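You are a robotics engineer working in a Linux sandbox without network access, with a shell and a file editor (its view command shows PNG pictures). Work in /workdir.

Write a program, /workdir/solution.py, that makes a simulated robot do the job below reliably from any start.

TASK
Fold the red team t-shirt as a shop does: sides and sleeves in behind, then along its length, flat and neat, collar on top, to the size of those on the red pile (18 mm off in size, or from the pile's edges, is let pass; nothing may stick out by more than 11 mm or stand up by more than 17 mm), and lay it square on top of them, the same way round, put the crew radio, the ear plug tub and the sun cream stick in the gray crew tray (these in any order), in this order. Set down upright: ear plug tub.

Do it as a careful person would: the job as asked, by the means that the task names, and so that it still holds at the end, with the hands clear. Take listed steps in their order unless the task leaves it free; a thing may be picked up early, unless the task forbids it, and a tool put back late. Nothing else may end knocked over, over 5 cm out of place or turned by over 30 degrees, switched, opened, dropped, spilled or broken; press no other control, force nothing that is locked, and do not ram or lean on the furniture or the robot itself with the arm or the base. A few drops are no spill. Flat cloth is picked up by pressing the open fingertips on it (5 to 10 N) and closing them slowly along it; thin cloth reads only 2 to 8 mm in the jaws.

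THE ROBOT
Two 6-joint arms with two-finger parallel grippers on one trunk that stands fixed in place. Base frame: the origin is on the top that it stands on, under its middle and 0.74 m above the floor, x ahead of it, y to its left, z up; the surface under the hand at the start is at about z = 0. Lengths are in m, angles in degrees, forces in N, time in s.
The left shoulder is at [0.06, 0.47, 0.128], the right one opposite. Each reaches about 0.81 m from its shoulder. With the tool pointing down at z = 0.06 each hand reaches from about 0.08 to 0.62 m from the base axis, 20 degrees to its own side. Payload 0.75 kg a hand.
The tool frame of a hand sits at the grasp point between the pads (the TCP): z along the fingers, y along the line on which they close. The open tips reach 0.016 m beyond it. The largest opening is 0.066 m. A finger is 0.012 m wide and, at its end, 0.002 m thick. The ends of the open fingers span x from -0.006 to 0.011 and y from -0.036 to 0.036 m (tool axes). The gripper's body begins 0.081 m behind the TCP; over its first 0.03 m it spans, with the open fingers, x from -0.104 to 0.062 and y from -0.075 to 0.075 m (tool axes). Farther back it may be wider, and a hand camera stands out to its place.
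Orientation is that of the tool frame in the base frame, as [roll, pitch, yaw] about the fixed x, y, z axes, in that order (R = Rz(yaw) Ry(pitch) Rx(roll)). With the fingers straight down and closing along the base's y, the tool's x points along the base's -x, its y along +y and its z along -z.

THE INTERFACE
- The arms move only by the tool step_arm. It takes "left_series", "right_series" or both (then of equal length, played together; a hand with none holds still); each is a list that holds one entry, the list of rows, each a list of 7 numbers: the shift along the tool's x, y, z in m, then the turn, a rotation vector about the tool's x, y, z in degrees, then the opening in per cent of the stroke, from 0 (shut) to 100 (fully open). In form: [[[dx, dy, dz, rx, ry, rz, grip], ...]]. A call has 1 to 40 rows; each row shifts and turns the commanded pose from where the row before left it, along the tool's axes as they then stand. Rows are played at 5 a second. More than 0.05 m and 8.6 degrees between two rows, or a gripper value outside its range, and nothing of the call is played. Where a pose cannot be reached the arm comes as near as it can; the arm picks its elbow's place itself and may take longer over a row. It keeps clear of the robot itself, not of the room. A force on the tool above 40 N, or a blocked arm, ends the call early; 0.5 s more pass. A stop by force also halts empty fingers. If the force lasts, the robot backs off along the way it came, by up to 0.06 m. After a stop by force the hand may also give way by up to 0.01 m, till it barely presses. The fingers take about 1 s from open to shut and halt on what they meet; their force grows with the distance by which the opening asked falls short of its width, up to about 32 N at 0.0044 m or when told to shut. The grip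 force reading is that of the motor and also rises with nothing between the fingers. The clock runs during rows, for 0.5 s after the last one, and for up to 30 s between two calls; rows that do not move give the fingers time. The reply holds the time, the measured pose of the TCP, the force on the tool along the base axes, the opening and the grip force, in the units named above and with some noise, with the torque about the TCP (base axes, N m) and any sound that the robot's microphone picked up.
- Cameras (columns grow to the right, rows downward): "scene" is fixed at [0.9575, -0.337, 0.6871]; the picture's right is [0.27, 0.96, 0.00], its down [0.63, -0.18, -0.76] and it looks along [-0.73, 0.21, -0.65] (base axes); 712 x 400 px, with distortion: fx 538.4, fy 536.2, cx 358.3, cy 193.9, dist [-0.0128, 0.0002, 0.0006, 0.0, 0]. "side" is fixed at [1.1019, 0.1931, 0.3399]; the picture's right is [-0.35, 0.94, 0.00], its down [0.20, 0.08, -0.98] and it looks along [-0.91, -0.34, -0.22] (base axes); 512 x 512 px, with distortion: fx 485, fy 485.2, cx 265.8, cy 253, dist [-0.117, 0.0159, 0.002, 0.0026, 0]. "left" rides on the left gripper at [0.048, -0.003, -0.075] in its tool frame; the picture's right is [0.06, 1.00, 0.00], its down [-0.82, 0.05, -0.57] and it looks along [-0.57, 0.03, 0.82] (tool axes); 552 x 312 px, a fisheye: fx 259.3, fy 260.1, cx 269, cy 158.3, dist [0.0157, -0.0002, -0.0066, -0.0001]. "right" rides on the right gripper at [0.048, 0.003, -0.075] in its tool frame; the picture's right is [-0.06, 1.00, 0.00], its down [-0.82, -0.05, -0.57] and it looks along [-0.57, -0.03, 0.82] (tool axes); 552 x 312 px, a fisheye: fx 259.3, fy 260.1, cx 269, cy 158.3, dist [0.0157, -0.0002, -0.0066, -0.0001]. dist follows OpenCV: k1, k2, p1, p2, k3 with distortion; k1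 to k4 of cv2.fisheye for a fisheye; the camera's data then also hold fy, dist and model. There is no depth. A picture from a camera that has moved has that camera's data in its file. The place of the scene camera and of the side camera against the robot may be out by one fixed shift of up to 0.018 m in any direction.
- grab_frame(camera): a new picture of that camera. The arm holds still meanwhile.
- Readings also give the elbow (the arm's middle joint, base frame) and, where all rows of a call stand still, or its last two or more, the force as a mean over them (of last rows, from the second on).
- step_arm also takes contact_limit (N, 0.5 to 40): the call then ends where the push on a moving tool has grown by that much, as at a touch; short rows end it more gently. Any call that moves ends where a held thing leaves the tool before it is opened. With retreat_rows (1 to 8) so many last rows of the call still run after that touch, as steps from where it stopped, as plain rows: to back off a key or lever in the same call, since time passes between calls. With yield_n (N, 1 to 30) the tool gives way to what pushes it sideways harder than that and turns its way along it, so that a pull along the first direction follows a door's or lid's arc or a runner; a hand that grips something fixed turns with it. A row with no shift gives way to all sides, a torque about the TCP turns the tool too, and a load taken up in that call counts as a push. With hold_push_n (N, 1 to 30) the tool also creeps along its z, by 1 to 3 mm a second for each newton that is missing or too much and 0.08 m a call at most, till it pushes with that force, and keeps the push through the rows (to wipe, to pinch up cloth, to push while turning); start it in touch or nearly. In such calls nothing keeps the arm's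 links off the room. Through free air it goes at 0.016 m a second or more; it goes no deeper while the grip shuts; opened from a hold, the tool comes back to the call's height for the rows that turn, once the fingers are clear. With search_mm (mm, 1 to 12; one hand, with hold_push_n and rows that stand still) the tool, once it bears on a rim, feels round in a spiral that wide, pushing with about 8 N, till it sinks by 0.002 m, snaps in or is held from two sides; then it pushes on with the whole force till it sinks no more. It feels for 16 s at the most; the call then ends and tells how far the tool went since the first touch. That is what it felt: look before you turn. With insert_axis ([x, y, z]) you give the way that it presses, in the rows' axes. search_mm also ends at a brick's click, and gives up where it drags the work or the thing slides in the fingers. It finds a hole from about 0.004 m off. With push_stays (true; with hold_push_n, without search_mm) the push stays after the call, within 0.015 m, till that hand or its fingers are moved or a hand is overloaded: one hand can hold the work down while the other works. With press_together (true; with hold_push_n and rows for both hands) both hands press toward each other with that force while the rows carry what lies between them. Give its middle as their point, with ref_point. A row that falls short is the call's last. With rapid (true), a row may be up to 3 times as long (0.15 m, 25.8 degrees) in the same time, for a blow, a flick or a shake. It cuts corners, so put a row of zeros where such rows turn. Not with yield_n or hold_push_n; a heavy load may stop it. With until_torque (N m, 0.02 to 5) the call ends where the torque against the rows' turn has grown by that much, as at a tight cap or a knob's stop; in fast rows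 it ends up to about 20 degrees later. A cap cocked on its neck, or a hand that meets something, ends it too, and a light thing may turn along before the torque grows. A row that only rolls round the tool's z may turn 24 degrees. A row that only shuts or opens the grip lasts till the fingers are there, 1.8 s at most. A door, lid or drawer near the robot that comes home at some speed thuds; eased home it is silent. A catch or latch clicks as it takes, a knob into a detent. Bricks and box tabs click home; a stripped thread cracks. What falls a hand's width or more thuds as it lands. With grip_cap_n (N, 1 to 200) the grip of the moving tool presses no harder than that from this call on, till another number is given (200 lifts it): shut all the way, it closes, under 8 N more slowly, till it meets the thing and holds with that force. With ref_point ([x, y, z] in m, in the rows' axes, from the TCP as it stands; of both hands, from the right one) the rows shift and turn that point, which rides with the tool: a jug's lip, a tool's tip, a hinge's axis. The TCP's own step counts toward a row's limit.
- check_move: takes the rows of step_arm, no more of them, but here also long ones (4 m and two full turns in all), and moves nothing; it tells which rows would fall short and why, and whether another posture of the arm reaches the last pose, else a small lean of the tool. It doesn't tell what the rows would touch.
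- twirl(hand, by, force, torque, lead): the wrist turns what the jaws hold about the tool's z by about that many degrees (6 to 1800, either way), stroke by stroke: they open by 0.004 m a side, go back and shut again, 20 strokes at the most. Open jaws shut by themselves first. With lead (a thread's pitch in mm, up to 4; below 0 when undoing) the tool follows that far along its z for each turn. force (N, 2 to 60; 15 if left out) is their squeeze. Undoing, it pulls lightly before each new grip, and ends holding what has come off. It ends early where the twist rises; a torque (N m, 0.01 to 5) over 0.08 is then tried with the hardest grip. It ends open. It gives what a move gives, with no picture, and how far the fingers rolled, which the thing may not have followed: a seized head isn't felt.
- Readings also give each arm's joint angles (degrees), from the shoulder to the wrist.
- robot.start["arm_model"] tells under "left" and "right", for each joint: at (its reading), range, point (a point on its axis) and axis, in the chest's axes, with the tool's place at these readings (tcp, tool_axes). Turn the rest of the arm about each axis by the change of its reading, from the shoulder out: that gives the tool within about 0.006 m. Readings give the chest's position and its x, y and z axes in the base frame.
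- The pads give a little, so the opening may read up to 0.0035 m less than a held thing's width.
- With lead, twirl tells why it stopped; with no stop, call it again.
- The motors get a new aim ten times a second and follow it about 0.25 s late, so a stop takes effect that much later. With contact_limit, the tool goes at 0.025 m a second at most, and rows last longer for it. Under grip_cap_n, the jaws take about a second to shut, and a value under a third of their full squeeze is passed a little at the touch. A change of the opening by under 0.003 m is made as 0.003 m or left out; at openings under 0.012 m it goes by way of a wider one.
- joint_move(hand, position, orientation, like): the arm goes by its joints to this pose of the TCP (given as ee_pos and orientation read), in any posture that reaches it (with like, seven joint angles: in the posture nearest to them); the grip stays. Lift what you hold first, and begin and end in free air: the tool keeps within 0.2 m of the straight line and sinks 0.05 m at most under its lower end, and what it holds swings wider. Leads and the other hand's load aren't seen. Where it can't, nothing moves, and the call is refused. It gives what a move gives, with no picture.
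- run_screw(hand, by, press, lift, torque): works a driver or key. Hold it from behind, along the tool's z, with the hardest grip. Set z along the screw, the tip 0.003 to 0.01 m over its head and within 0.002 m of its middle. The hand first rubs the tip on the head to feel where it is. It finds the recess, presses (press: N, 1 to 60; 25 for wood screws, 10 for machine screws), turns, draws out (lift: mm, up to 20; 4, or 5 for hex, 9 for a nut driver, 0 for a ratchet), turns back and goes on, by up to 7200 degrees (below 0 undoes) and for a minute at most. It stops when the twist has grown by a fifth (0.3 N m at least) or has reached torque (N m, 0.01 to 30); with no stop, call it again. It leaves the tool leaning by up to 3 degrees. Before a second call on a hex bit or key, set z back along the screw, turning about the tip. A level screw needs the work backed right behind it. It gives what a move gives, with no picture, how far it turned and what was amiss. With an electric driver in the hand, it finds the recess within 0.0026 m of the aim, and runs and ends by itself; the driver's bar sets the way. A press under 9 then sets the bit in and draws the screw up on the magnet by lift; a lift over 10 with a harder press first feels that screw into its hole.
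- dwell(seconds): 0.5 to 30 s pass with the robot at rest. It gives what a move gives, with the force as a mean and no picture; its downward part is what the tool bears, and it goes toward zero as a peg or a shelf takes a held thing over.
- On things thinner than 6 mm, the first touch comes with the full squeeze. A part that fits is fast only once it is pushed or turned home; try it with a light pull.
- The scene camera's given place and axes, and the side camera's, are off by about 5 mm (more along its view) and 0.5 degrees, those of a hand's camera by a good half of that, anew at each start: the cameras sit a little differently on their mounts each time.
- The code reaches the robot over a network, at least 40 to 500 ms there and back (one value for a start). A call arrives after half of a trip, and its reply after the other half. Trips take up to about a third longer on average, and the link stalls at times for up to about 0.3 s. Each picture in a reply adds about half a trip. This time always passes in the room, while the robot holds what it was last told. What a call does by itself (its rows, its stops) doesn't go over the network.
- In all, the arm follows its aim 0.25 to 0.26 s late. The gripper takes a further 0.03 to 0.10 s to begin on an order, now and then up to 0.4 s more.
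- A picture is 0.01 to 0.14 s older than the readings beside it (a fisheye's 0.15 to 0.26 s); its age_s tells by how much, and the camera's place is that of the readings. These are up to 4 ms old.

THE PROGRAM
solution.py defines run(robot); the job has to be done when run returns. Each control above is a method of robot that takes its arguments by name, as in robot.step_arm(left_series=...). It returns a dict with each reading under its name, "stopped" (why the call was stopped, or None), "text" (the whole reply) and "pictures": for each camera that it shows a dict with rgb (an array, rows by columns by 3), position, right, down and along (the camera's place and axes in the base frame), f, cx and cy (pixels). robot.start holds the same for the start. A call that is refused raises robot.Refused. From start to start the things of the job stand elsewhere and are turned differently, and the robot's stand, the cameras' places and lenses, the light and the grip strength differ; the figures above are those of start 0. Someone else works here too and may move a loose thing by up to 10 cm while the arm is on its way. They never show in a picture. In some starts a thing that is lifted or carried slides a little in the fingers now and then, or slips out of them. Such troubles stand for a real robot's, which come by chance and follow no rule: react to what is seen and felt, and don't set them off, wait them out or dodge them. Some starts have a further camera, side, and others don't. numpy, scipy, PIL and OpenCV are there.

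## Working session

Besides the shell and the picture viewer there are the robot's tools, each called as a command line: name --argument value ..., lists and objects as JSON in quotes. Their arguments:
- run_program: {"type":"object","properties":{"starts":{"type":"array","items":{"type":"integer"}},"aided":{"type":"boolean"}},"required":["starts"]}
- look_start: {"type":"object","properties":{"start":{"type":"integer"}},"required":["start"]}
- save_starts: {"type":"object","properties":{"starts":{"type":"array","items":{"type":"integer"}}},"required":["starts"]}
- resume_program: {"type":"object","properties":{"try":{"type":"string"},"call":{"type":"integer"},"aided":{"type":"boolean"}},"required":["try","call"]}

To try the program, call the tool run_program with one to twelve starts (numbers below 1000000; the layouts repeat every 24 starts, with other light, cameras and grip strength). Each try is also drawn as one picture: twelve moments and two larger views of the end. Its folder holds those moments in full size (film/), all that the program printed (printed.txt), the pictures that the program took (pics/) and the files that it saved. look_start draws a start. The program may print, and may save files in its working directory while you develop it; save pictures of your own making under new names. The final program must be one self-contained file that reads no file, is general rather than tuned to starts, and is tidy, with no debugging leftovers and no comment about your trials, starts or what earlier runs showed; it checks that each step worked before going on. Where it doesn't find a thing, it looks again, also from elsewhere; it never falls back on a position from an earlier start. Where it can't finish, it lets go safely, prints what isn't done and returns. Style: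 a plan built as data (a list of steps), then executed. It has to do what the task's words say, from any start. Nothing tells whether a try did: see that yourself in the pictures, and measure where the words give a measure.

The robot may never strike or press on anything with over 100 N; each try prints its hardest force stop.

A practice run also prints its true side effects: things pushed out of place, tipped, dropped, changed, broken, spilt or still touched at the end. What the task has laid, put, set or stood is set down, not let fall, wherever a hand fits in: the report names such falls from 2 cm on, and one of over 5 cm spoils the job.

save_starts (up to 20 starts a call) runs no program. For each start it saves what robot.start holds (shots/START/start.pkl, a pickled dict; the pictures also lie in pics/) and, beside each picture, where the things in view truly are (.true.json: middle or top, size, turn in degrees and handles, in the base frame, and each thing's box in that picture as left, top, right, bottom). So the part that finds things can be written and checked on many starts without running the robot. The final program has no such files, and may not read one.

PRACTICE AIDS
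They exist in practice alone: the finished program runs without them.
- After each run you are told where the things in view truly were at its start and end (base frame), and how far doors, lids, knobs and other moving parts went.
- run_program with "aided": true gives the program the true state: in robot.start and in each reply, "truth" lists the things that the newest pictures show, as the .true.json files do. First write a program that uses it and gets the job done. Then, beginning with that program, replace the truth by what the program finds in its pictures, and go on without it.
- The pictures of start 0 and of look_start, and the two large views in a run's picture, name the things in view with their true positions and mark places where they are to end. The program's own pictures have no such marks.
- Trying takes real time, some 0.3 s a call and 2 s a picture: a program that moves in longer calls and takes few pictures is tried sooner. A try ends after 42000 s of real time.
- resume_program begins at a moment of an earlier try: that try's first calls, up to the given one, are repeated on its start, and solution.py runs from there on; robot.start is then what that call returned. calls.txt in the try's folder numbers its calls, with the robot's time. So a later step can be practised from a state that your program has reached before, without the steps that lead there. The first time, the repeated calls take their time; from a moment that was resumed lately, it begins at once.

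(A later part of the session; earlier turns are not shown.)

```bash
cd /workdir && cat src/50_fold.py src/60_pile.py
```

```text
# ---------------------------------------------------------------- folding

FOLDED_LENGTH = 0.240
FOLD_LINE = 0.097               # of a side fold from the shirt's axis; the folds spread a little afterwards
STRIP_Y = 0.035                 # where both hands reach the folded shirt well
CREEP = 0.016                   # how far a fold ends beyond the fingertips that laid it
CLOTH_IN_JAWS = 0.002


def in_turn(points):
    """Way points that name both hands' poses, as one way for each hand."""
    return {hand: [point[hand] for point in points] for hand in points[0]}


def closing(pose, sink=0.0):
    """Rows that shut the fingers slowly. The hand stirs a little, so that no row waits for the fingers."""
    rows = [pose._replace(opening=opening) for opening in np.arange(pose.opening - 0.007, 0.0125, -0.007)]
    rows = [row._replace(tip=row.tip - sink * UP * (i + 1) / len(rows)) for i, row in enumerate(rows)]
    return rows + [rows[-1]._replace(opening=0, tip=rows[-1].tip + 0.0002 * (-1) ** i * UP) for i in range(4)]


def check_held(rig, least=CLOTH_IN_JAWS):
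    for hand in HANDS:
        if rig.width(hand) < least:
            raise Failed(f"the {hand} hand has lost the shirt")


def pinch(rig, grips, opening):
    """Press the open fingertips on the cloth and close them slowly along it, harder if that brings up nothing."""
    rig.move({hand: [Pose(grip.tip + 0.10 * UP, grip.axes, opening)] for hand, grip in grips.items()}, speed=TRAVEL)
    for depth in (0.008, 0.012, 0.017):
        rig.move({hand: [Pose(grip.tip + 0.022 * UP, None, opening)] for hand, grip in grips.items()}, speed=0.2, rest=1)
        rows = rig.route({hand: [Pose(grip.tip - depth * UP)] for hand, grip in grips.items()}, speed=0.05, rest=1)
        rows = {hand: poses + closing(poses[-1]) for hand, poses in rows.items()}
        rig.run(rig.route({hand: [Pose(grip.tip + 0.008 * UP)] for hand, grip in grips.items()}, speed=0.05, rest=1, start=rows))
        grips = {hand: grip for hand, grip in grips.items() if rig.width(hand) < CLOTH_IN_JAWS}
        if not grips:
            return
    raise Failed("the cloth does not come up between the fingers")


def leave_fold(rig, outward):
    """Let go of a fold that has been laid down, away from the cloth."""
    rig.move({hand: [Pose(arm.pose.tip + away * outward + rise * UP, None, opening)
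                     for away, rise, opening in ((0.004, 0, 0.019), (0.012, 0, 0.026), (0.022, 0.006, None),
                                                 (0.03, 0.03, None), (0.025, 0.12, None))]
              for hand, arm in rig.arms.items()}, speed=0.12)
    rig.park()


def fold_side(job, side):
    """Lift the fold line at shoulder and hem till side and sleeve hang, then lay the line outward over them."""
    rig, shirt, frame = job.rig, job.shirt, job.shirt.frame
    shoulder_u, hem_u = 0.055, SHIRT_LENGTH - 0.039
    line = np.full(2, FOLD_LINE)
    if -side in shirt.edges:
        line += np.clip(FOLD_LINE + 0.003 - shirt.edge(-side, [shoulder_u, hem_u]), -0.008, 0.008)
        drag = side * (STRIP_Y - frame.y) - CREEP
    else:
        drag = -side * frame.y
    drag = max(drag, 0.005)
    flap = [SLEEVE_HALF_WIDTH, BODY_HALF_WIDTH] - line
    height, travel = flap + [0.012, 0.03], flap + [0.022, 0.06]
    hands = HANDS[::-side]      # at the shoulder, at the hem
    spots = [frame.at(u, side * v, CLOTH_Z) for u, v in zip((shoulder_u, hem_u), line)]
    leans = [rig.arms[hand].lean_to_reach(spot, frame.yaw) for hand, spot in zip(hands, spots)]

    def taut(inward, z, slack, roll):
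        """Both hands, with the fold line stretched between them."""
        v = side * (line - inward)
        run = np.sqrt((hem_u - shoulder_u + 0.003) ** 2 - (v[1] - v[0]) ** 2 - (z[1] - z[0]) ** 2)
        tilt, yaw = np.degrees(np.arctan2([z[0] - z[1], v[1] - v[0]], run)) + [0, frame.yaw]
        return {hands[0]: Pose(frame.at(hem_u + slack - run, v[0], z[0]), tool_axes(yaw, leans[0] - tilt)),
                hands[1]: Pose(frame.at(hem_u + slack, v[1], z[1]), tool_axes(yaw, leans[1] - tilt / 2, -side * roll))}

    pinch(rig, {hand: Pose(spot, tool_axes(frame.yaw, lean)) for hand, spot, lean in zip(hands, spots, leans)}, 0.036)
    up = [taut((travel - drag) * share ** 1.6, 0.011 + (height - 0.011) * share, 0.005 * share, 30 * share)
          for share in (0.2, 0.45, 0.72, 1)]
    down = [taut(travel * (1 - out) - drag, height + (0.013 - height) * sunk, 0.005 * (1 - out), 30 * min(1, 2.4 - 2 * out))
            for out, sunk in ((0.12, 0.14), (0.4, 0.62), (0.6, 0.76), (0.8, 0.88), (1, 1))]
    rig.move(in_turn(up), speed=0.17, rest=1)
    check_held(rig)
    rig.move(in_turn(down), speed=0.15)
    check_held(rig)
    leave_fold(rig, heading(frame.yaw + side * 90))
    moved = Frame(*frame.at(0, side * (drag + CREEP))[:2], frame.yaw)
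    find_shirt(job, replace(shirt, frame=moved, edges={**shirt.edges, side: np.linspace(*line, 3) + 0.003}))


# The stroke that lays the upper half over the lower one: the fold's way along the shirt, and its height.
LENGTH_STROKE = [(-0.015, 0.05), (-0.07, 0.115), (-0.14, 0.16), (-0.21, 0.175), (-0.04, 0.165), (0.08, 0.13),
                 (0.17, 0.058), (0.21, 0.02)]


def fold_length(job):
    """Lift the shirt across its middle and carry that line over the lower half, which ends up behind."""
    rig, shirt, frame = job.rig, job.shirt, job.shirt.frame

    def both(along, z, spread):
        return {hand: Pose(frame.at(FOLDED_LENGTH + along, arm.side * (shirt.edge(arm.side, FOLDED_LENGTH) - 0.028 + spread), z),
                           tool_axes(frame.yaw - 90 * arm.side, 25)) for hand, arm in rig.arms.items()}

    pinch(rig, both(0, CLOTH_Z + 0.002, 0), 0.04)
    rig.move(in_turn([both(along, z, 0.002) for along, z in LENGTH_STROKE]), speed=0.17)
    check_held(rig)
    leave_fold(rig, heading(frame.yaw))
    moved = Frame(*frame.at(LENGTH_STROKE[-1][0] + CREEP, 0)[:2], frame.yaw)
    edges = {side: shirt.edge(side, np.linspace(SHOULDER_U, FOLDED_LENGTH, 3)) + 0.004 for side in shirt.edges}
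    find_shirt(job, Shirt(moved, FOLDED_LENGTH, edges))


# ---------------------------------------------------------------- carrying the folded shirt

GRIP_TO_FOLD = 0.168            # the hands hold it this far from the cross fold, where both halves lie
SCOOP_OPENING = 0.05
BOTH_HALVES = 0.005
WAITING_PLACE = Frame(0.165, -0.035, 0)     # of the hands' line, clear of the way of the pile


def side_axes(arm, yaw, roll):
    return tool_axes(yaw, 0, -arm.side * roll)


def feel_table(rig):
    """Lower both hands in small steps till they bear on the table. Gives how far each had to go."""
    step, sunk, free = 0.002, dict.fromkeys(HANDS, 0.0), list(HANDS)
    for _ in range(8):
        before = {hand: rig.where(hand).tip[2] for hand in free}
        rig.move({hand: [Pose(rig.arms[hand].pose.tip - step * UP)] for hand in free}, rest=1)
        for hand, z in before.items():
            moved = z - rig.where(hand).tip[2]
            sunk[hand] += step if moved > 0.4 * step else max(moved, 0)
            if moved <= 0.4 * step:
                free.remove(hand)
        if not free:
            return sunk
    raise Failed("the table is not to be felt")


def leave_sides(rig, yaw):
    """Draw the fingers out from the sides of the folded shirt."""
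    rig.move({hand: [Pose(arm.pose.tip + away * heading(yaw + arm.side * 90) + rise * UP, None, opening)
                     for away, rise, opening in ((0, 0.001, 0.022), (0.008, 0.003, 0.03), (0.055, 0.005, None),
                                                 (0.06, 0.08, None))]
              for hand, arm in rig.arms.items()}, speed=0.12)


def scoop(job, roll):
    """Slide a finger under each side of the folded shirt and close on both halves.

    Gives the hands' line and a function for the hands' poses with that line elsewhere.
    """
    rig = job.rig
    for under in (0.016, 0.024):
        shirt = job.shirt
        u = shirt.length - GRIP_TO_FOLD
        line = Frame(*shirt.frame.at(u, 0)[:2], shirt.frame.yaw)

        def lower_finger(arm, outside, z):
            axes = side_axes(arm, line.yaw, roll)
            spot = line.at(0, arm.side * (shirt.edge(arm.side, u) + outside), z)
            return Pose(spot - arm.side * axes[:, 1] * SCOOP_OPENING / 2, axes, SCOOP_OPENING)

        rig.move({hand: [lower_finger(arm, *point) for point in ((0.035, 0.10), (0.022, 0.02), (0.022, 0.004))]
                  for hand, arm in rig.arms.items()}, speed=0.2, rest=2)
        glide = {hand: 0.007 - sunk for hand, sunk in feel_table(rig).items()}
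        rows = rig.route({hand: [lower_finger(arm, outside, glide[hand] + rise)
                                 for outside, rise in ((0.025, 0.005), (0.014, 0.002), (0.004, 0), (-under, 0))]
                          for hand, arm in rig.arms.items()}, speed=0.055, rest=2)
        rig.run({hand: poses + closing(poses[-1], sink=0.005) for hand, poses in rows.items()})
        if min(rig.width(hand) for hand in HANDS) >= BOTH_HALVES:
            across = {hand: line.to_own(rig.where(hand).tip)[1] + 0.003 * arm.side for hand, arm in rig.arms.items()}
            return line, lambda frame, along, z, roll: {
                hand: Pose(frame.at(along, across[hand], z), side_axes(arm, frame.yaw, roll), 0)
                for hand, arm in rig.arms.items()}
        leave_sides(rig, line.yaw)
        find_shirt(job, shirt)
    raise Failed("the fingers do not get under both halves of the shirt")


def draw_back(job):
    """Slide the folded shirt toward the robot, to make room for the pile."""
    rig, goal = job.rig, WAITING_PLACE
    line, hold = scoop(job, 35)
    rig.move(in_turn([hold(line, -0.02, 0.025, 42), hold(goal, 0.4 * (line.x - goal.x), 0.025, 42),
                      hold(goal, 0.02, 0.025, 42), hold(goal, 0, 0.015, 42)]), speed=0.12)
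    check_held(rig)
    leave_sides(rig, goal.yaw)
    find_shirt(job, replace(job.shirt, frame=Frame(*goal.at(GRIP_TO_FOLD - job.shirt.length, 0)[:2], goal.yaw)))
    rig.park()


# ---------------------------------------------------------------- the pile
# The pile stands where only the left hand reaches. It is pushed to where both do, and back afterwards.

PILE_OUTLINE = prism([(-0.111, 0.094), (-0.088, 0.104), (0.02, 0.104), (0.110, 0.093), (0.116, 0.02), (0.106, -0.096),
                      (-0.04, -0.105), (-0.090, -0.104), (-0.100, -0.089), (-0.119, -0.089)], 0.008, 0.031)
PILE_HEIGHT = 0.041
PILE_FACES = {1: -96, -1: 91}   # the way in which a push on its left or right side moves it
PILE_LOOKS = [(0.26, 0.45, 0.28, 0), (0.28, 0.28, 0.28, -10), (0.32, 0.58, 0.26, 10)]
LAY_ROLL = 50


def look_over(rig, frame):
    return look_from(rig, {"left": Pose(frame.at(-0.08, 0, 0.28), tool_axes(frame.yaw, -15), STROKE)})


def find_pile(job, outline=PILE_OUTLINE):
    """Look down on the pile where it is thought to be, or else search for it."""
    rig = job.rig
    taken = [] if job.shirt.level else [job.shirt.outline()]
    for look in [None] * bool(job.pile) + PILE_LOOKS:
        guess = job.pile
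        if look:
            views = look_from(rig, {"left": Pose(np.array(look[:3]), tool_axes(look[3], -10), STROKE)})
            guess, score = match_outline(views, RED, outline, range(-45, 46, 5), taken)
            if score < 0.45:
                continue
        fit = fit_place(look_over(rig, guess), RED, outline, guess)
        if fit.seen > 0.6:
            job.pile = fit.values
            return job.pile
    raise Failed("the pile is not to be seen")


def note_pile(job):
    job.pile_home = find_pile(job)
    job.rig.park(["left"])


def pushed_along(pile, side, length, bends, count=12):
    """The frames of the pile under a push on one side, with the way's bend (1/m) going from one value to another."""
    share = np.linspace(0, 1, count + 1)
    yaws = pile.yaw + np.degrees(length * (bends[0] * share + (bends[1] - bends[0]) * share ** 2 / 2))
    way = np.radians((yaws[1:] + yaws[:-1]) / 2 + PILE_FACES[side])
    x, y = np.cumsum(np.c_[[pile.x, pile.y], np.stack([np.cos(way), np.sin(way)]) * length / count], 1)
    return [Frame(*values) for values in zip(x, y, yaws)]


def push_pile(job, side, cost, share=1.0):
    """Push the pile with the open fingertips along the way whose end has the least cost, or that share of it."""
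    rig, bends = job.rig, np.arange(-4, 4.1, 0.5)

    def effort(way):
        return cost(pushed_along(job.pile, side, way[0], way[1:])[-1]) + way[0] * (1 + (way[1:] ** 2).sum() / 8)

    starts = [np.array([length, first, last]) for length in np.arange(0.02, 0.4, 0.04) for first in bends[::2] for last in bends[::2]]
    way = optimize.minimize(effort, min(starts, key=effort), bounds=[(0, 0.4), (-4, 4), (-4, 4)], method="Nelder-Mead").x
    length, first, last = share * way[0], way[1], way[1] + share * (way[2] - way[1])
    frames = pushed_along(job.pile, side, length, (first, last))

    def at_face(frame, bend, gap, z):
        spot = frame.at(-0.012 * side * bend, side * 0.102, z) - (0.005 + gap) * heading(frame.yaw + PILE_FACES[side])
        return Pose(spot, tool_axes(frame.yaw + PILE_FACES[side], 38), STROKE)

    rig.move({"left": [at_face(frames[0], first, 0.035, 0.14), at_face(frames[0], first, 0.025, 0.005)]}, speed=0.2)
    gaps = -PUSH_LAG * np.minimum(1, np.linspace(0, length, len(frames)) / 0.03)
    rows = rig.route({"left": [at_face(frames[0], first, 0, 0.005)]}, speed=0.08)
    poses = [at_face(*values, 0.005) for values in zip(frames, np.linspace(first, last, len(frames)), gaps)]
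    rig.run(rig.route({"left": poses[1:]}, speed=0.08, start=rows))
    rig.move({"left": [at_face(frames[-1], last, 0.02, 0.012), at_face(frames[-1], last, 0.035, 0.14)]}, speed=0.2)
    job.pile = frames[-1]


PUSH_LAG = 0.012


def out_of_reach(rig, pile):
    """How far the right hand would fall short in laying the shirt on a pile there."""
    arm = rig.arms["right"]
    axes = side_axes(arm, pile.yaw, LAY_ROLL + 14)
    return max(arm.stretch(pile.at(u, -0.072, PILE_HEIGHT + z), axes) for u, z in ((0.115, 0.19), (-0.055, 0.015))) - WRIST_REACH


def fetch_pile(job):
    rig = job.rig
    job.pile_home = find_pile(job)
    scooping_hand = WAITING_PLACE.to_table([(-0.05, 0.1), (-0.05, 0.24), (0.035, 0.24), (0.06, 0.1)])
    keep_clear = np.vstack([points_along(job.shirt.outline()[:, :2], 40), points_along(scooping_hand, 20)])

    def cost(pile):
        room = (np.abs(pile.to_own(keep_clear)) - [0.12, 0.105]).max(1).min()
        return 100 * (max(0, out_of_reach(rig, pile) + 0.008) + max(0, 0.02 - room)) + (pile.yaw + 22) ** 2 / 1000

    for _ in range(4):
        if out_of_reach(rig, job.pile) < 0.004:
            return rig.park(["left"])
        push_pile(job, 1, cost)
        find_pile(job)
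    raise Failed("the pile does not come within reach of the right hand")


# The hands' way down onto the pile: how far back they have gone and how high they are, as shares of the hanging length.
LAYING_ARC = [(0.0, 0.90), (0.1, 0.84), (0.45, 0.72), (0.78, 0.46), (0.97, 0.2), (1.03, 0.0)]


def lay_on_pile(job):
    """Carry the shirt hanging, stand its fold on the pile's far edge and lay it back from there."""
    rig, pile = job.rig, job.pile
    find_shirt(job, job.shirt)
    line, hold = scoop(job, 38)
    far = job.shirt.length / 2
    rig.move(in_turn([hold(line, along, z, 42) for along, z in ((0, 0.04), (0.02, 0.10), (0.08, 0.18), (0.14, 0.24))]
                     + [hold(pile, far - 0.008, PILE_HEIGHT + GRIP_TO_FOLD + 0.025, LAY_ROLL)]), speed=0.17, rest=3)
    check_held(rig)
    rig.move(in_turn([hold(pile, far - 0.008 * (1 - min(back, 1)) - GRIP_TO_FOLD * back,
                           PILE_HEIGHT + 0.015 + (GRIP_TO_FOLD - 0.015) * up, LAY_ROLL) for back, up in LAYING_ARC]), speed=0.12)
    check_held(rig)
    leave_sides(rig, pile.yaw)
    rig.park(["right"])
    job.shirt = replace(job.shirt, frame=Frame(*pile.at(-far, 0)[:2], pile.yaw), level=PILE_HEIGHT)
    fit = fit_shirt(look_over(rig, pile), job.shirt)
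    job.shirt = fit.values
    corners = pile.to_own(job.shirt.outline())
    if fit.seen < 0.5 or np.abs(np.r_[corners.max(0), -corners.min(0)] - [0.122, 0.1075] * 2).max() > 0.018:
        raise Failed("the shirt does not lie square on the pile")


def return_pile(job):
    home = job.pile_home
    outline = PILE_OUTLINE
    if job.shirt.level:
        outline = np.c_[job.pile.to_own(job.shirt.outline()), job.shirt.outline()[:, 2:]]

    def cost(pile):
        return (np.hypot(pile.x - home.x, pile.y - home.y) / 0.01) ** 2 + ((pile.yaw - home.yaw) / 4) ** 2

    for _ in range(4):
        left = (home.at(0, 0) - job.pile.at(0, 0)) @ heading(job.pile.yaw + 90)
        if left < 0.006:
            break
        push_pile(job, -1, cost, 0.6 if left > 0.12 else 1)
        find_pile(job, outline)
    job.rig.park(["left"])
    if np.hypot(job.pile.x - home.x, job.pile.y - home.y) > 0.04 or abs(job.pile.yaw - home.yaw) > 25:
        raise Failed("the pile is not back in its place")
```

```bash
cd /workdir && cat src/70_tray.py src/80_plan.py; cat dev/b.sh dev/dbg.py
```

```text
# ---------------------------------------------------------------- the things for the tray

# grip_z: of the fingertips over the thing's foot; slot: its place in the tray, whose u points away from the robot.
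Thing = namedtuple("Thing", "name colour outline height width grip_z force slot")


def rounded_box(half_length, half_width, corner):
    return np.array([(u * (half_length - corner * a), v * (half_width - corner * b))
                     for u, v in ((1, 1), (1, -1), (-1, -1), (-1, 1)) for a, b in ((1, 0), (0, 1))[::u * v]])


def circle(radius):
    return radius * np.array([heading(-angle)[:2] for angle in range(0, 360, 15)])


STICK = Thing("sun cream stick", ORANGE, prism(circle(0.0188), 0, 0.05), 0.07, 0.036, 0.024, 12, (-0.048, -0.048))
TUB = Thing("ear plug tub", BLUE, prism(circle(0.0218), 0, 0.032), 0.045, 0.042, 0.014, 12, (0.042, -0.044))
RADIO = Thing("crew radio", YELLOW, prism(rounded_box(0.045, 0.026, 0.006), 0.003, 0.024), 0.03, 0.052, 0.006, 18, (0, 0.032))
THINGS = (STICK, TUB, RADIO)
TRAY_OUTLINE = prism(rounded_box(0.089, 0.089, 0.008), 0.026, 0.03)
TRAY_HEIGHT, TRAY_FLOOR, TRAY_INSIDE = 0.03, 0.004, 0.085
TRAY_LOOKS = [(0.26, -0.35, 0.28, 0, -10), (0.40, -0.30, 0.26, 0, 0), (0.30, -0.15, 0.28, 0, -10),
              (0.32, -0.50, 0.28, 0, -10), (0.44, -0.48, 0.24, 80, 0), (0.16, -0.30, 0.26, 0, -10)]


def is_round(thing):
    return thing is not RADIO


def look_round(rig):
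    """Views of the right half of the table, from one place after another."""
    for x, y, z, yaw, lean in TRAY_LOOKS:
        yield look_from(rig, {"right": Pose(np.array([x, y, z]), tool_axes(yaw, lean))})


def find_tray(job):
    for views in look_round(job.rig):
        rough, score = match_outline(views, GRAY, TRAY_OUTLINE, range(-45, 45, 5))
        fit = fit_place(views, GRAY, TRAY_OUTLINE, rough)
        if score > 0.45 and fit.seen > 0.55:
            job.tray = fit.values
            return views
    raise Failed("the tray is not to be seen")


def spot_thing(views, thing):
    """Where the thing stands in these views, or None."""
    view, fits = views[-1], []
    labels, count = ndimage.label(view.mask(thing.colour))
    for label in range(1, count + 1):
        points = view.on_level(view.rays(np.argwhere(labels == label)[:, ::-1]), thing.outline[0, 2:].mean())
        middle = points.mean(0)
        if len(points) < 25 or np.ptp(points, axis=0).max() > 0.14 or np.linalg.norm(middle - [0.3, -0.3]) > 0.45:
            continue
        for yaw in (0,) if is_round(thing) else (-45, 0, 45, 90):
            fits.append(fit_place(views, thing.colour, thing.outline, Frame(*middle, yaw), near_side_only=is_round(thing)))
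    fits = [fit for fit in fits if fit.misfit < 1.5 and fit.seen > (0.25 if is_round(thing) else 0.5)]
    return max(fits, key=lambda fit: fit.seen).values if fits else None


def note_things(job, views):
    for thing in THINGS:
        job.places[thing.name] = spot_thing(views, thing) or job.places.get(thing.name)


def find_thing(job, thing):
    """Look for the thing from one place after another."""
    for views in look_round(job.rig):
        job.places[thing.name] = None
        note_things(job, views)
        if job.places[thing.name]:
            return job.places[thing.name]
    raise Failed(f"the {thing.name} is not to be seen standing anywhere")


def in_tray(job, thing, place):
    return np.abs(job.tray.to_own(placed(thing.outline, place))).max() < TRAY_INSIDE + 0.003


def obstacles(job, thing):
    """The outline on the table and the height of the tray and of the other things."""
    return [(placed(TRAY_OUTLINE, job.tray)[:, :2], TRAY_HEIGHT)] + [
        (placed(other.outline, job.places[other.name])[:, :2], other.height + TRAY_FLOOR)
        for other in THINGS if other is not thing and job.places.get(other.name)]


def hand_yaw(job, thing, place):
    """The yaw at which the open fingers have most room round the thing at this place."""
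    if not is_round(thing):
        return (place.yaw + 70) % 180 - 70

    def room(yaw):
        fingers = Frame(place.x, place.y, yaw).to_table([(0, 0.04), (0, -0.04)])
        return min(0.025, *(side_distances(fingers, outline).min() for outline, _ in obstacles(job, thing)))
    return max(range(-60, 91, 10), key=lambda yaw: room(yaw) - abs(yaw - 15) / 1e4)


def take(job, thing, place):
    """Grip the thing, once a last look from right above has it where it was. Gives the hand's lean, or None."""
    rig, arm = job.rig, job.rig.arms["right"]
    for _ in range(4):
        yaw = hand_yaw(job, thing, place)
        lean = arm.lean_to_reach(place.at(0, 0, 0.10), yaw)
        above = Pose(place.at(0, 0, max(thing.height + 0.035, 0.085)) - 0.03 * heading(yaw), tool_axes(yaw, lean), STROKE)
        rig.move({"right": [above._replace(tip=above.tip + 0.04 * UP)]}, speed=TRAVEL)
        views = look_from(rig, {"right": above})
        expected, place = place, spot_thing(views, thing)
        if not place:
            return None
        note_things(job, views)
        if np.hypot(place.x - expected.x, place.y - expected.y) < 0.012:
            break
    yaw = yaw if is_round(thing) else hand_yaw(job, thing, place)
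    floor = TRAY_FLOOR if in_tray(job, thing, place) else 0
    grip = Pose(place.at(0, 0, floor + thing.grip_z) + 0.002 * heading(yaw), tool_axes(yaw, lean), STROKE)
    rig.move({"right": [grip._replace(tip=grip.tip + (thing.height + 0.012 - thing.grip_z) * UP), grip]}, speed=0.07, rest=1)
    rig.run({"right": [grip._replace(opening=0)] * 3}, grip_cap_n=thing.force)
    return grip._replace(tip=grip.tip - floor * UP, opening=0) if holds(rig, thing) else None


def holds(rig, thing):
    return -0.007 < rig.width("right") - thing.width < 0.005


def set_down(job, thing, place, grip):
    """Carry the thing just high enough to its slot, and stand it on the tray's floor."""
    rig = job.rig
    slot = Frame(*job.tray.at(*thing.slot)[:2], job.tray.yaw)
    turned = hand_yaw(job, thing, slot) - np.degrees(np.arctan2(-grip.axes[0, 1], grip.axes[1, 1]))
    rotation = turn(UP * turned)
    goal = Pose(slot.at(0, 0, TRAY_FLOOR) + rotation @ (grip.tip - place.at(0, 0)), rotation @ grip.axes, 0)
    way = np.linspace(place.at(0, 0), slot.at(0, 0), 20)[:, :2]
    reach = 0.05 if is_round(thing) else 0.075
    lift = 0.014 + max([TRAY_HEIGHT] + [height for outline, height in obstacles(job, thing)
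                                        if side_distances(way, outline).min() < reach])
    rig.move({"right": [grip._replace(tip=grip.tip + lift * UP)]}, speed=0.08)
    rig.move({"right": [goal._replace(tip=goal.tip + (lift - TRAY_FLOOR) * UP)]}, speed=0.12, rest=1)
    if not holds(rig, thing):
        return
    rig.move({"right": [goal._replace(tip=goal.tip - 0.002 * UP)]}, speed=0.05, rest=2)
    rig.move({"right": [Pose(None, None, min(thing.width + 0.014, STROKE))]}, rest=2)


def raise_hand(rig, hand):
    """Open the fingers and go straight up."""
    rig.move({hand: [Pose(None, None, max(rig.arms[hand].pose.opening, min(rig.width(hand) + 0.014, STROKE)))]}, rest=2)
    tip = rig.arms[hand].pose.tip
    rig.move({hand: [Pose(np.array([*tip[:2], max(tip[2], 0.13)])), Pose(None, None, STROKE)]}, speed=0.12)


def put_in_tray(job, thing):
    rig = job.rig
    for _ in range(6):
        note_things(job, find_tray(job))
        place = find_thing(job, thing)
        if in_tray(job, thing, place):
            return
        try:
            grip = take(job, thing, place)
            if grip:
                set_down(job, thing, job.places[thing.name], grip)
        except Failed as trouble:
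            print(f"{thing.name}: {trouble}; trying again")
            raise_hand(rig, "right")
            rig.jump("right", rig.arms["right"].rest_pose)
        raise_hand(rig, "right")
    raise Failed(f"the {thing.name} does not stay in the fingers or in the tray")


def check_tray(job):
    for thing in THINGS:
        put_in_tray(job, thing)


# ---------------------------------------------------------------- the plan

@dataclass
class Job:
    """The robot and what has been seen of the things."""
    rig: Rig
    shirt: Shirt = None
    pile: Frame = None
    pile_home: Frame = None
    tray: Frame = None
    places: dict = field(default_factory=dict)


Step = namedtuple("Step", "name what action arguments needs")

PLAN = [
    Step("shirt", "find the open shirt", find_open_shirt, (), None),
    Step("pile", "find the pile", note_pile, (), "shirt"),
    Step("right", "fold the right side and sleeve in behind", fold_side, (-1,), "pile"),
    Step("left", "fold the left side and sleeve in behind", fold_side, (1,), "right"),
    Step("length", "fold the shirt along its length", fold_length, (), "left"),
    Step("back", "draw the folded shirt back", draw_back, (), "length"),
    Step("fetch", "bring the pile within reach of both hands", fetch_pile, (), "back"),
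    Step("lay", "lay the shirt square on the pile", lay_on_pile, (), "fetch"),
    Step("return", "push the pile back to its place", return_pile, (), "back"),
    Step("stick", "put the sun cream stick in the tray", put_in_tray, (STICK,), "shirt"),
    Step("tub", "stand the ear plug tub in the tray", put_in_tray, (TUB,), "shirt"),
    Step("radio", "put the crew radio in the tray", put_in_tray, (RADIO,), "shirt"),
    Step("tray", "see that all three are in the tray", check_tray, (), "shirt"),
]


#!/bin/bash
# b.sh exp.py [checkpoint.json]
cd /workdir
cat src/[0-8]*.py dev/dbg.py dev/fold_common.py > solution.py
if [ -n "$2" ]; then echo "CK = json.loads('''$(cat $2)''')" >> solution.py; python3 -c "import json;print('resume at call',json.load(open('$2'))['call'])"; fi
cat $1 >> solution.py; python3 -m py_compile solution.py; date
import pickle, json, time
np.set_printoptions(linewidth=200, suppress=True, precision=4)
T0 = time.time()
def say(rig, tag, hands=HANDS):
    for h in hands:
        w = rig.where(h); a = rig.arms[h]; L = rig.reply
        print(f"{tag:9s} t={L['time_s']:.1f} rt={time.time()-T0:.0f} {h[0]} tip={np.round(w.tip*1e3,1)} err={np.round((w.tip-a.pose.tip)*1e3,1)} rerr={np.round(turn_of(w.axes@a.pose.axes.T),1)} F={L[h+'_ft_force']} w={L[h+'_width']} g={L[h+'_grip_force']}")
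def dump_views(views, name):
    out = []
    for v in views:
        p, A = v.place(); c = dict(v.picture); c['position'] = p; c['right'], c['down'], c['along'] = A.T; c['name'] = v.camera; out.append(c)
    pickle.dump(out, open(name + '.pkl', 'wb'))
def state(rig, **more):
    d = dict(scene=rig.scene_errors.tolist(), **more)
    for h, a in rig.arms.items():
        d[h] = dict(errors=a.errors.tolist(), aim=[x.tolist() for x in a.aim], pose=[a.pose.tip.tolist(), a.pose.axes.tolist(), a.pose.opening], trend=a.trend.tolist())
    return d
def restore(rig, d):
    rig.scene_errors = np.array(d['scene'])
    for h, a in rig.arms.items():
        e = d[h]; a.errors = np.array(e['errors']); a.aim = tuple(np.array(x) for x in e['aim']); a.pose = Pose(np.array(e['pose'][0]), np.array(e['pose'][1]), e['pose'][2]); a.trend = np.array(e['trend'])
class Counted:
    """counts calls so that checkpoints can name their call number"""
    def __init__(s, robot, n=0): s._r = robot; s.n = n; s.start = robot.start; s.Refused = robot.Refused; s.truth = robot.start.get('truth')
    def __getattr__(s, name):
        f = getattr(s._r, name)
        def g(*a, **k):
            s.n += 1; r = f(*a, **k)
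            if r.get('truth'): s.truth = r['truth']
            return r
        return g
def checkpoint(rig, tag, **more):
    json.dump(state(rig, call=rig.robot.n, **more), open(f'ck_{tag}.json', 'w')); print('checkpoint', tag, 'call', rig.robot.n)
def true_shirt(rig):
    return [t for t in rig.robot.truth or [] if t['name'] == 'red team t-shirt']
def resync(robot, call, opening=None):
    rig = Rig(Counted(robot, call)); restore(rig, CK)
    for a in rig.arms.values():
        a.pose = a.pose._replace(opening=rig.width(a.name) if opening is None else opening); rig.resume_from_reading(a)
    return rig
def in_frame(rig, F):
    t = true_shirt(rig)[0]; r = lambda p: np.round(np.r_[F.to_own(np.array(p)), p[2]] * 1e3).astype(int).tolist()
    print('TRUE corners', sorted(r(p) for p in t['corners']), 'own', [r(p) for p in t['own_corners']], 'neck', r(t['neck']), 'top', t['top_z'], 'centre', r(t['centre']))
```

```bash
cd /workdir && cat dev/off.py dev/a13.py dev/dv.py dev/go.sh dev/sv.py; ls runs | tail -30; nproc; free -g
```

```text
# offline helpers: loads src, and the views of run 039
import glob, pickle, re, sys
exec(''.join(open(f).read() for f in sorted(glob.glob('/workdir/src/[0-8]*.py'))))
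np.set_printoptions(linewidth=200, suppress=True, precision=4)
class NoRig: scene_errors = np.zeros(6)
def as_view(c): return View(NoRig, 'scene', c)
STARTS = [24, 26, 29, 30, 33, 34, 37, 40, 43, 47]
def data(s):
    D = pickle.load(open(f'/workdir/runs/039_start{s}/data.pkl', 'rb'))
    x, y, yaw = map(float, re.findall(r'float64\(([-0-9.e]+)\)', open(f'/workdir/runs/039_start{s}/printed.txt').read())[:3])
    sh = D['scene'][1]['red team t-shirt']; t = Frame(sh['own_corners'][0][0] - 0.5036, sh['centre'][1], 0); e = Frame(x, y, yaw)
    def truth(tag, name):
        T = D[tag][1].get(name) or D['scene'][1][name]
        return Frame(*e.to_table(t.to_own(np.array(T['centre'][:2]))), T['yaw'] - 90 + yaw)
    return {k: as_view(v[0]) for k, v in D.items()}, truth, e
def run_views(run, tag):
    return [as_view(c) for c in pickle.load(open(sorted(glob.glob(f'/workdir/runs/{run}*'))[0] + f'/{tag}.pkl', 'rb'))]
exec(open('/workdir/dev/off.py').read())
import time
def err(F,T): return np.round(np.r_[1e3*T.to_own(F.at(0,0)),(F.yaw-T.yaw+90)%180-90],1) if F else None
for s in STARTS:
    V,truth,e=data(s); t=time.time(); print('start',s)
    for tag in ('s0','s1','s2'):
        R,score=match_outline([V[tag]],GRAY,TRAY_OUTLINE,range(-45,45,5)); f=fit_place([V[tag]],GRAY,TRAY_OUTLINE,R); T=truth(tag,'gray crew tray')
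        print('  tray',tag,round(score,2),err(f.values,T),f'{f.misfit:.1f} {f.seen:.2f}',end=' | ')
    print()
    for th,k in ((STICK,'stick'),(TUB,'tub'),(RADIO,'radio')):
        out=[]
        for tag in ('s0','s1','s2',k+'1',k+'2'):
            T=truth(tag,th.name)
            if th is RADIO: T=Frame(*T.at(0.013,0)[:2],T.yaw)
            else: T.yaw=0
            x=err(spot_thing([V[tag]],th),T); out.append(str(x if x is None or th is RADIO else x[:2]))
        print('  ',k,*out)
    print('  ',round(time.time()-t,1))
import sys, glob, pickle, cv2, numpy as np
# dv.py cols scale start:tag ...
cols=int(sys.argv[1]); sc=float(sys.argv[2]); ims=[]
for it in sys.argv[3:]:
    s,tags=it.split(':')
    D=pickle.load(open(f'runs/039_start{s}/data.pkl','rb'))
    for tag in tags.split(','):
        im=D[tag][0]['rgb'][:,:,::-1]; im=cv2.resize(im,(int(552*sc),int(312*sc)),interpolation=cv2.INTER_CUBIC); cv2.putText(im,s+tag,(4,14),0,.5,(0,255,255),1); ims.append(im)
while len(ims)%cols: ims.append(ims[0]*0)
cv2.imwrite('view/a.png',np.vstack([np.hstack(ims[i:i+cols]) for i in range(0,len(ims),cols)]))
#!/bin/bash
# go.sh cols H items... : show the newest run
cd /workdir; date; R=$(ls runs | tail -1 | cut -c1-3); rm -f view/a.png; python3 dev/sv.py $R a "$@"
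import sys, glob, pickle, cv2, numpy as np
sys.path.insert(0,'dev'); from cam import *
# sv.py run out cols H item...   item = tag:index[:o[:z]] (o = ortho)   env X0 X1 Y0 Y1
import os
run,out,cols,H=sys.argv[1],sys.argv[2],int(sys.argv[3]),int(sys.argv[4])
d=sorted(glob.glob(f'runs/{run}*'))[0]
B=[float(x) for x in os.environ.get('B','0.05,0.68,-0.25,0.35').split(',')]
CR=os.environ.get('CR')
ims=[]
for it in sys.argv[5:]:
    p=it.split(':'); vs=pickle.load(open(f'{d}/{p[0]}.pkl','rb'))
    for i in (range(len(vs)) if len(p)<2 or p[1]=='' else [int(p[1])]):
        c=vs[i]; im=c['rgb']
        if len(p)>2: im=ortho(c,im,*B,z=float(p[3]) if len(p)>3 else 0.004,res=(B[1]-B[0])/H)
        elif CR and c['name'] in ('scene','side'):
            a=[float(x) for x in CR.split(',')]
            P=project(c,[[x,y,z] for x in B[:2] for y in B[2:] for z in (0,a[0])]); lo=np.maximum(P.min(0),0).astype(int); hi=P.max(0).astype(int)
            im=im[lo[1]:hi[1],lo[0]:hi[0]]
        im=cv2.resize(im,(int(im.shape[1]*H/im.shape[0]),H),interpolation=cv2.INTER_CUBIC)
        im=np.clip(255*(im/255.)**0.8*1.15,0,255).astype(np.uint8)[:,:,::-1].copy()
        cv2.putText(im,f'{p[0]}:{i} {c["name"]}',(4,H-8),0,0.5,(0,255,255),1); ims.append(im)
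rows=[np.hstack(ims[i:i+cols]) for i in range(0,len(ims),cols)]
W=max(r.shape[1] for r in rows)
cv2.imwrite(f'view/{out}.png',np.vstack([np.pad(r,((0,0),(0,W-r.shape[1]),(0,0))) for r in rows]))
020_start15
021_start15
022_start15
023_start15
024_start15
025_start15
026_start15
027_start15
028_start15
029_start15
030_start15
031_start15
032_start15
033_start15
034_start15
035_start15
036_start15
037_start15
038_start15
039_start24
039_start26
039_start29
039_start30
039_start33
039_start34
039_start37
039_start40
039_start43
039_start47
040_start15
2
               total        used        free      shared  buff/cache   available
Mem:               3           0           3           0           0           3
Swap:              0           0           0
```

```bash
cd /workdir && python3 dev/a13.py && python3 dev/dv.py 3 1.0 24:s0,stick1,stick2 26:s0,stick1,stick2 29:s0,tub1,tub2 30:s0,tub1,tub2
```

```text
start 24
  tray s0 0.82 [-1.9  0.8  0.2] 1.1 0.75 |   tray s1 0.39 [-2.6  1.6 -0.4] 0.2 0.48 |   tray s2 0.53 [-1.9 -8.8 -0.2] 0.6 0.59 | 
   stick None [ 0.4 -1.4] None None [-0.8  1.6]
   tub [1.8 2.1] [1.4 1.8] [-0.1  4.6] [0.7 1.1] [0.3 1.6]
   radio [-0.   1.5  0.3] [ 1.2  1.4 -2.5] [0.4 2.8 1.6] [0.9 0.8 0.4] [1.2 0.9 0.3]
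   0.8
start 26
  tray s0 0.85 [-2.1  1.3  0.4] 0.9 0.77 |   tray s1 0.42 [-4.1  0.2  0.2] 0.7 0.41 |   tray s2 0.76 [-3.   2.8 -0.2] 0.6 0.82 | 
   stick None None None None [-1.7  2.3]
   tub [0.5 0.4] [-1.3  0.2] None [-0.6  1.5] None
   radio [-0.3  2.3 -0.2] [-1.1  1.6  0.1] [-2.1  4.5  0.2] [-0.6  0.8  0.1] [0.2 1.1 0.1]
   0.8
start 29
  tray s0 0.88 [-1.8  0.3 -0.1] 0.7 0.90 |   tray s1 0.38 [-3.1  0.4  0.3] 0.3 0.46 |   tray s2 0.61 [ 0.3 -1.9 -0.8] 0.9 0.75 | 
   stick None None [1.4 3.3] [1.3 0.9] [-0.6  2.3]
   tub [ 0.9 -0.3] [-0.3 -0.5] [1.3 2.2] [0.1 0.5] None
   radio [-2.1  1.4  0.4] [-1.1  1.4  0.3] None [ 0.4  1.1 -0. ] [ 0.7  1.5 -0.1]
   0.8
start 30
  tray s0 0.88 [-1.6  1.4  0.4] 0.6 0.89 |   tray s1 0.39 [-3.7  0.9  0.2] 0.3 0.48 |   tray s2 0.66 [-2.7  1.  -0.5] 1.4 0.77 | 
   stick None None [-0.8  4. ] [0.4 1.3] [-1.5  2.1]
   tub [1.2 1.4] [-1.1  1.3] [-1.2  4.3] [-0.4  1. ] [-1.3  1. ]
   radio [0.1 2.3 0.1] [-0.2  1.4 -0. ] [-0.6  3.5 -0.8] [-1.  -0.1 -0. ] [ 0.9 -0.2 -0.1]
   0.8
start 33
  tray s0 0.87 [-3.9  0.3 -0.5] 0.6 0.82 |   tray s1 0.61 [-3.7  0.9 -0.2] 0.4 0.62 |   tray s2 0.73 [-1.9 -8.1  0. ] 0.5 0.56 | 
   stick None None None None [-0.1  1.7]
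   tub [ 0.4 -0.7] [-0.7 -0.4] [-0.3  2.4] [-0.1  0. ] [-0.8  0.6]
   radio [-5.   0.3  1. ] [-4.9  1.1  0.3] None [1.3 0.7 0.4] [1.  0.9 0.4]
   0.7
start 34
  tray s0 0.87 [-2.5  1.1  0.2] 0.5 0.79 |   tray s1 0.4 [-3.4  0.3  0.6] 0.5 0.48 |   tray s2 0.66 [-3.  -0.6 -0.1] 0.9 0.78 | 
   stick None None [0.9 2.6] None [-1.4  1.7]
   tub [1.7 0.7] [-0.5  0.9] [-1.3  4.3] [0.5 0.4] [-0.6  0.4]
   radio [-2.1  3.  -0.4] [-0.6  2.8 -0. ] [-0.1  5.8 -1. ] [-0.1  1.3 -0.3] [ 0.4  1.4 -0.3]
   0.8
start 37
  tray s0 0.91 [-2.8  0.5 -0.2] 0.7 0.83 |   tray s1 0.61 [-2.7  0.6 -0. ] 0.3 0.58 |   tray s2 0.76 [-2.2 -0.6  0.1] 1.1 0.81 | 
   stick None None None None [0.3 1. ]
   tub [2.2 2. ] [1.  0.9] [0.5 3.8] [0.  0.8] [-0.3  1.1]
   radio [-0.5  1.4  0.1] [-0.8  1.8 -0.5] [0.2 3.5 0.7] [ 0.4  1.  -0.5] [ 0.4  1.  -0.5]
   1.0
start 40
  tray s0 0.86 [-2.2 -1.1 -0.9] 1.1 0.75 |   tray s1 0.38 [-2.7 -1.7 -0.1] 0.3 0.34 |   tray s2 0.62 [-0.5 -0.7 -1.1] 0.6 0.78 | 
   stick None [-0.5 -2.9] [-0.8  2. ] None [0.4 0.3]
   tub [-0.  -0.3] [-0.3 -0.1] [-0.   1.8] [-0.1  0.3] [-0.6  0.6]
   radio None [0.5 0.9 0.1] [-1.1  1.8 -2.4] [-0.3  0.1 -0.2] [ 0.3  0.7 -0.1]
   0.8
start 43
  tray s0 0.87 [-3.5 -0.1 -0.2] 0.7 0.75 |   tray s1 0.62 [-3.4  0.4 -0. ] 0.6 0.56 |   tray s2 0.72 [-1.8  0.4 -0.1] 0.5 0.81 | 
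   stick None None [0.8 2.4] None [-1.1  2. ]
   tub [0.1 0.3] [-0.7  0.3] [-0.1  3.2] [-0.4  0.9] [-0.7  1.4]
   radio [-5.4  1.  -0.3] None [ 0.1  3.1 -0.3] [-0.3  0.9 -0.2] [ 0.7  1.2 -0.3]
   0.8
start 47
  tray s0 0.81 [-4.5  1.5 -0.1] 0.7 0.82 |   tray s1 0.56 [-3.7  1.6  0. ] 0.3 0.59 |   tray s2 0.63 [-3.  -7.5 -0. ] 0.3 0.58 | 
   stick None None None [-0.2  0.2] [-2.1  1.2]
   tub [1.3 0.3] [-0.2  0.6] [-0.3  3.8] [-0.6  0.4] None
   radio [-3.6  1.5 -1.8] None [-1.2  4.2 -0.8] [-0.7  0.3  0.5] [-0.9  0.4  0.4]
   0.8
```

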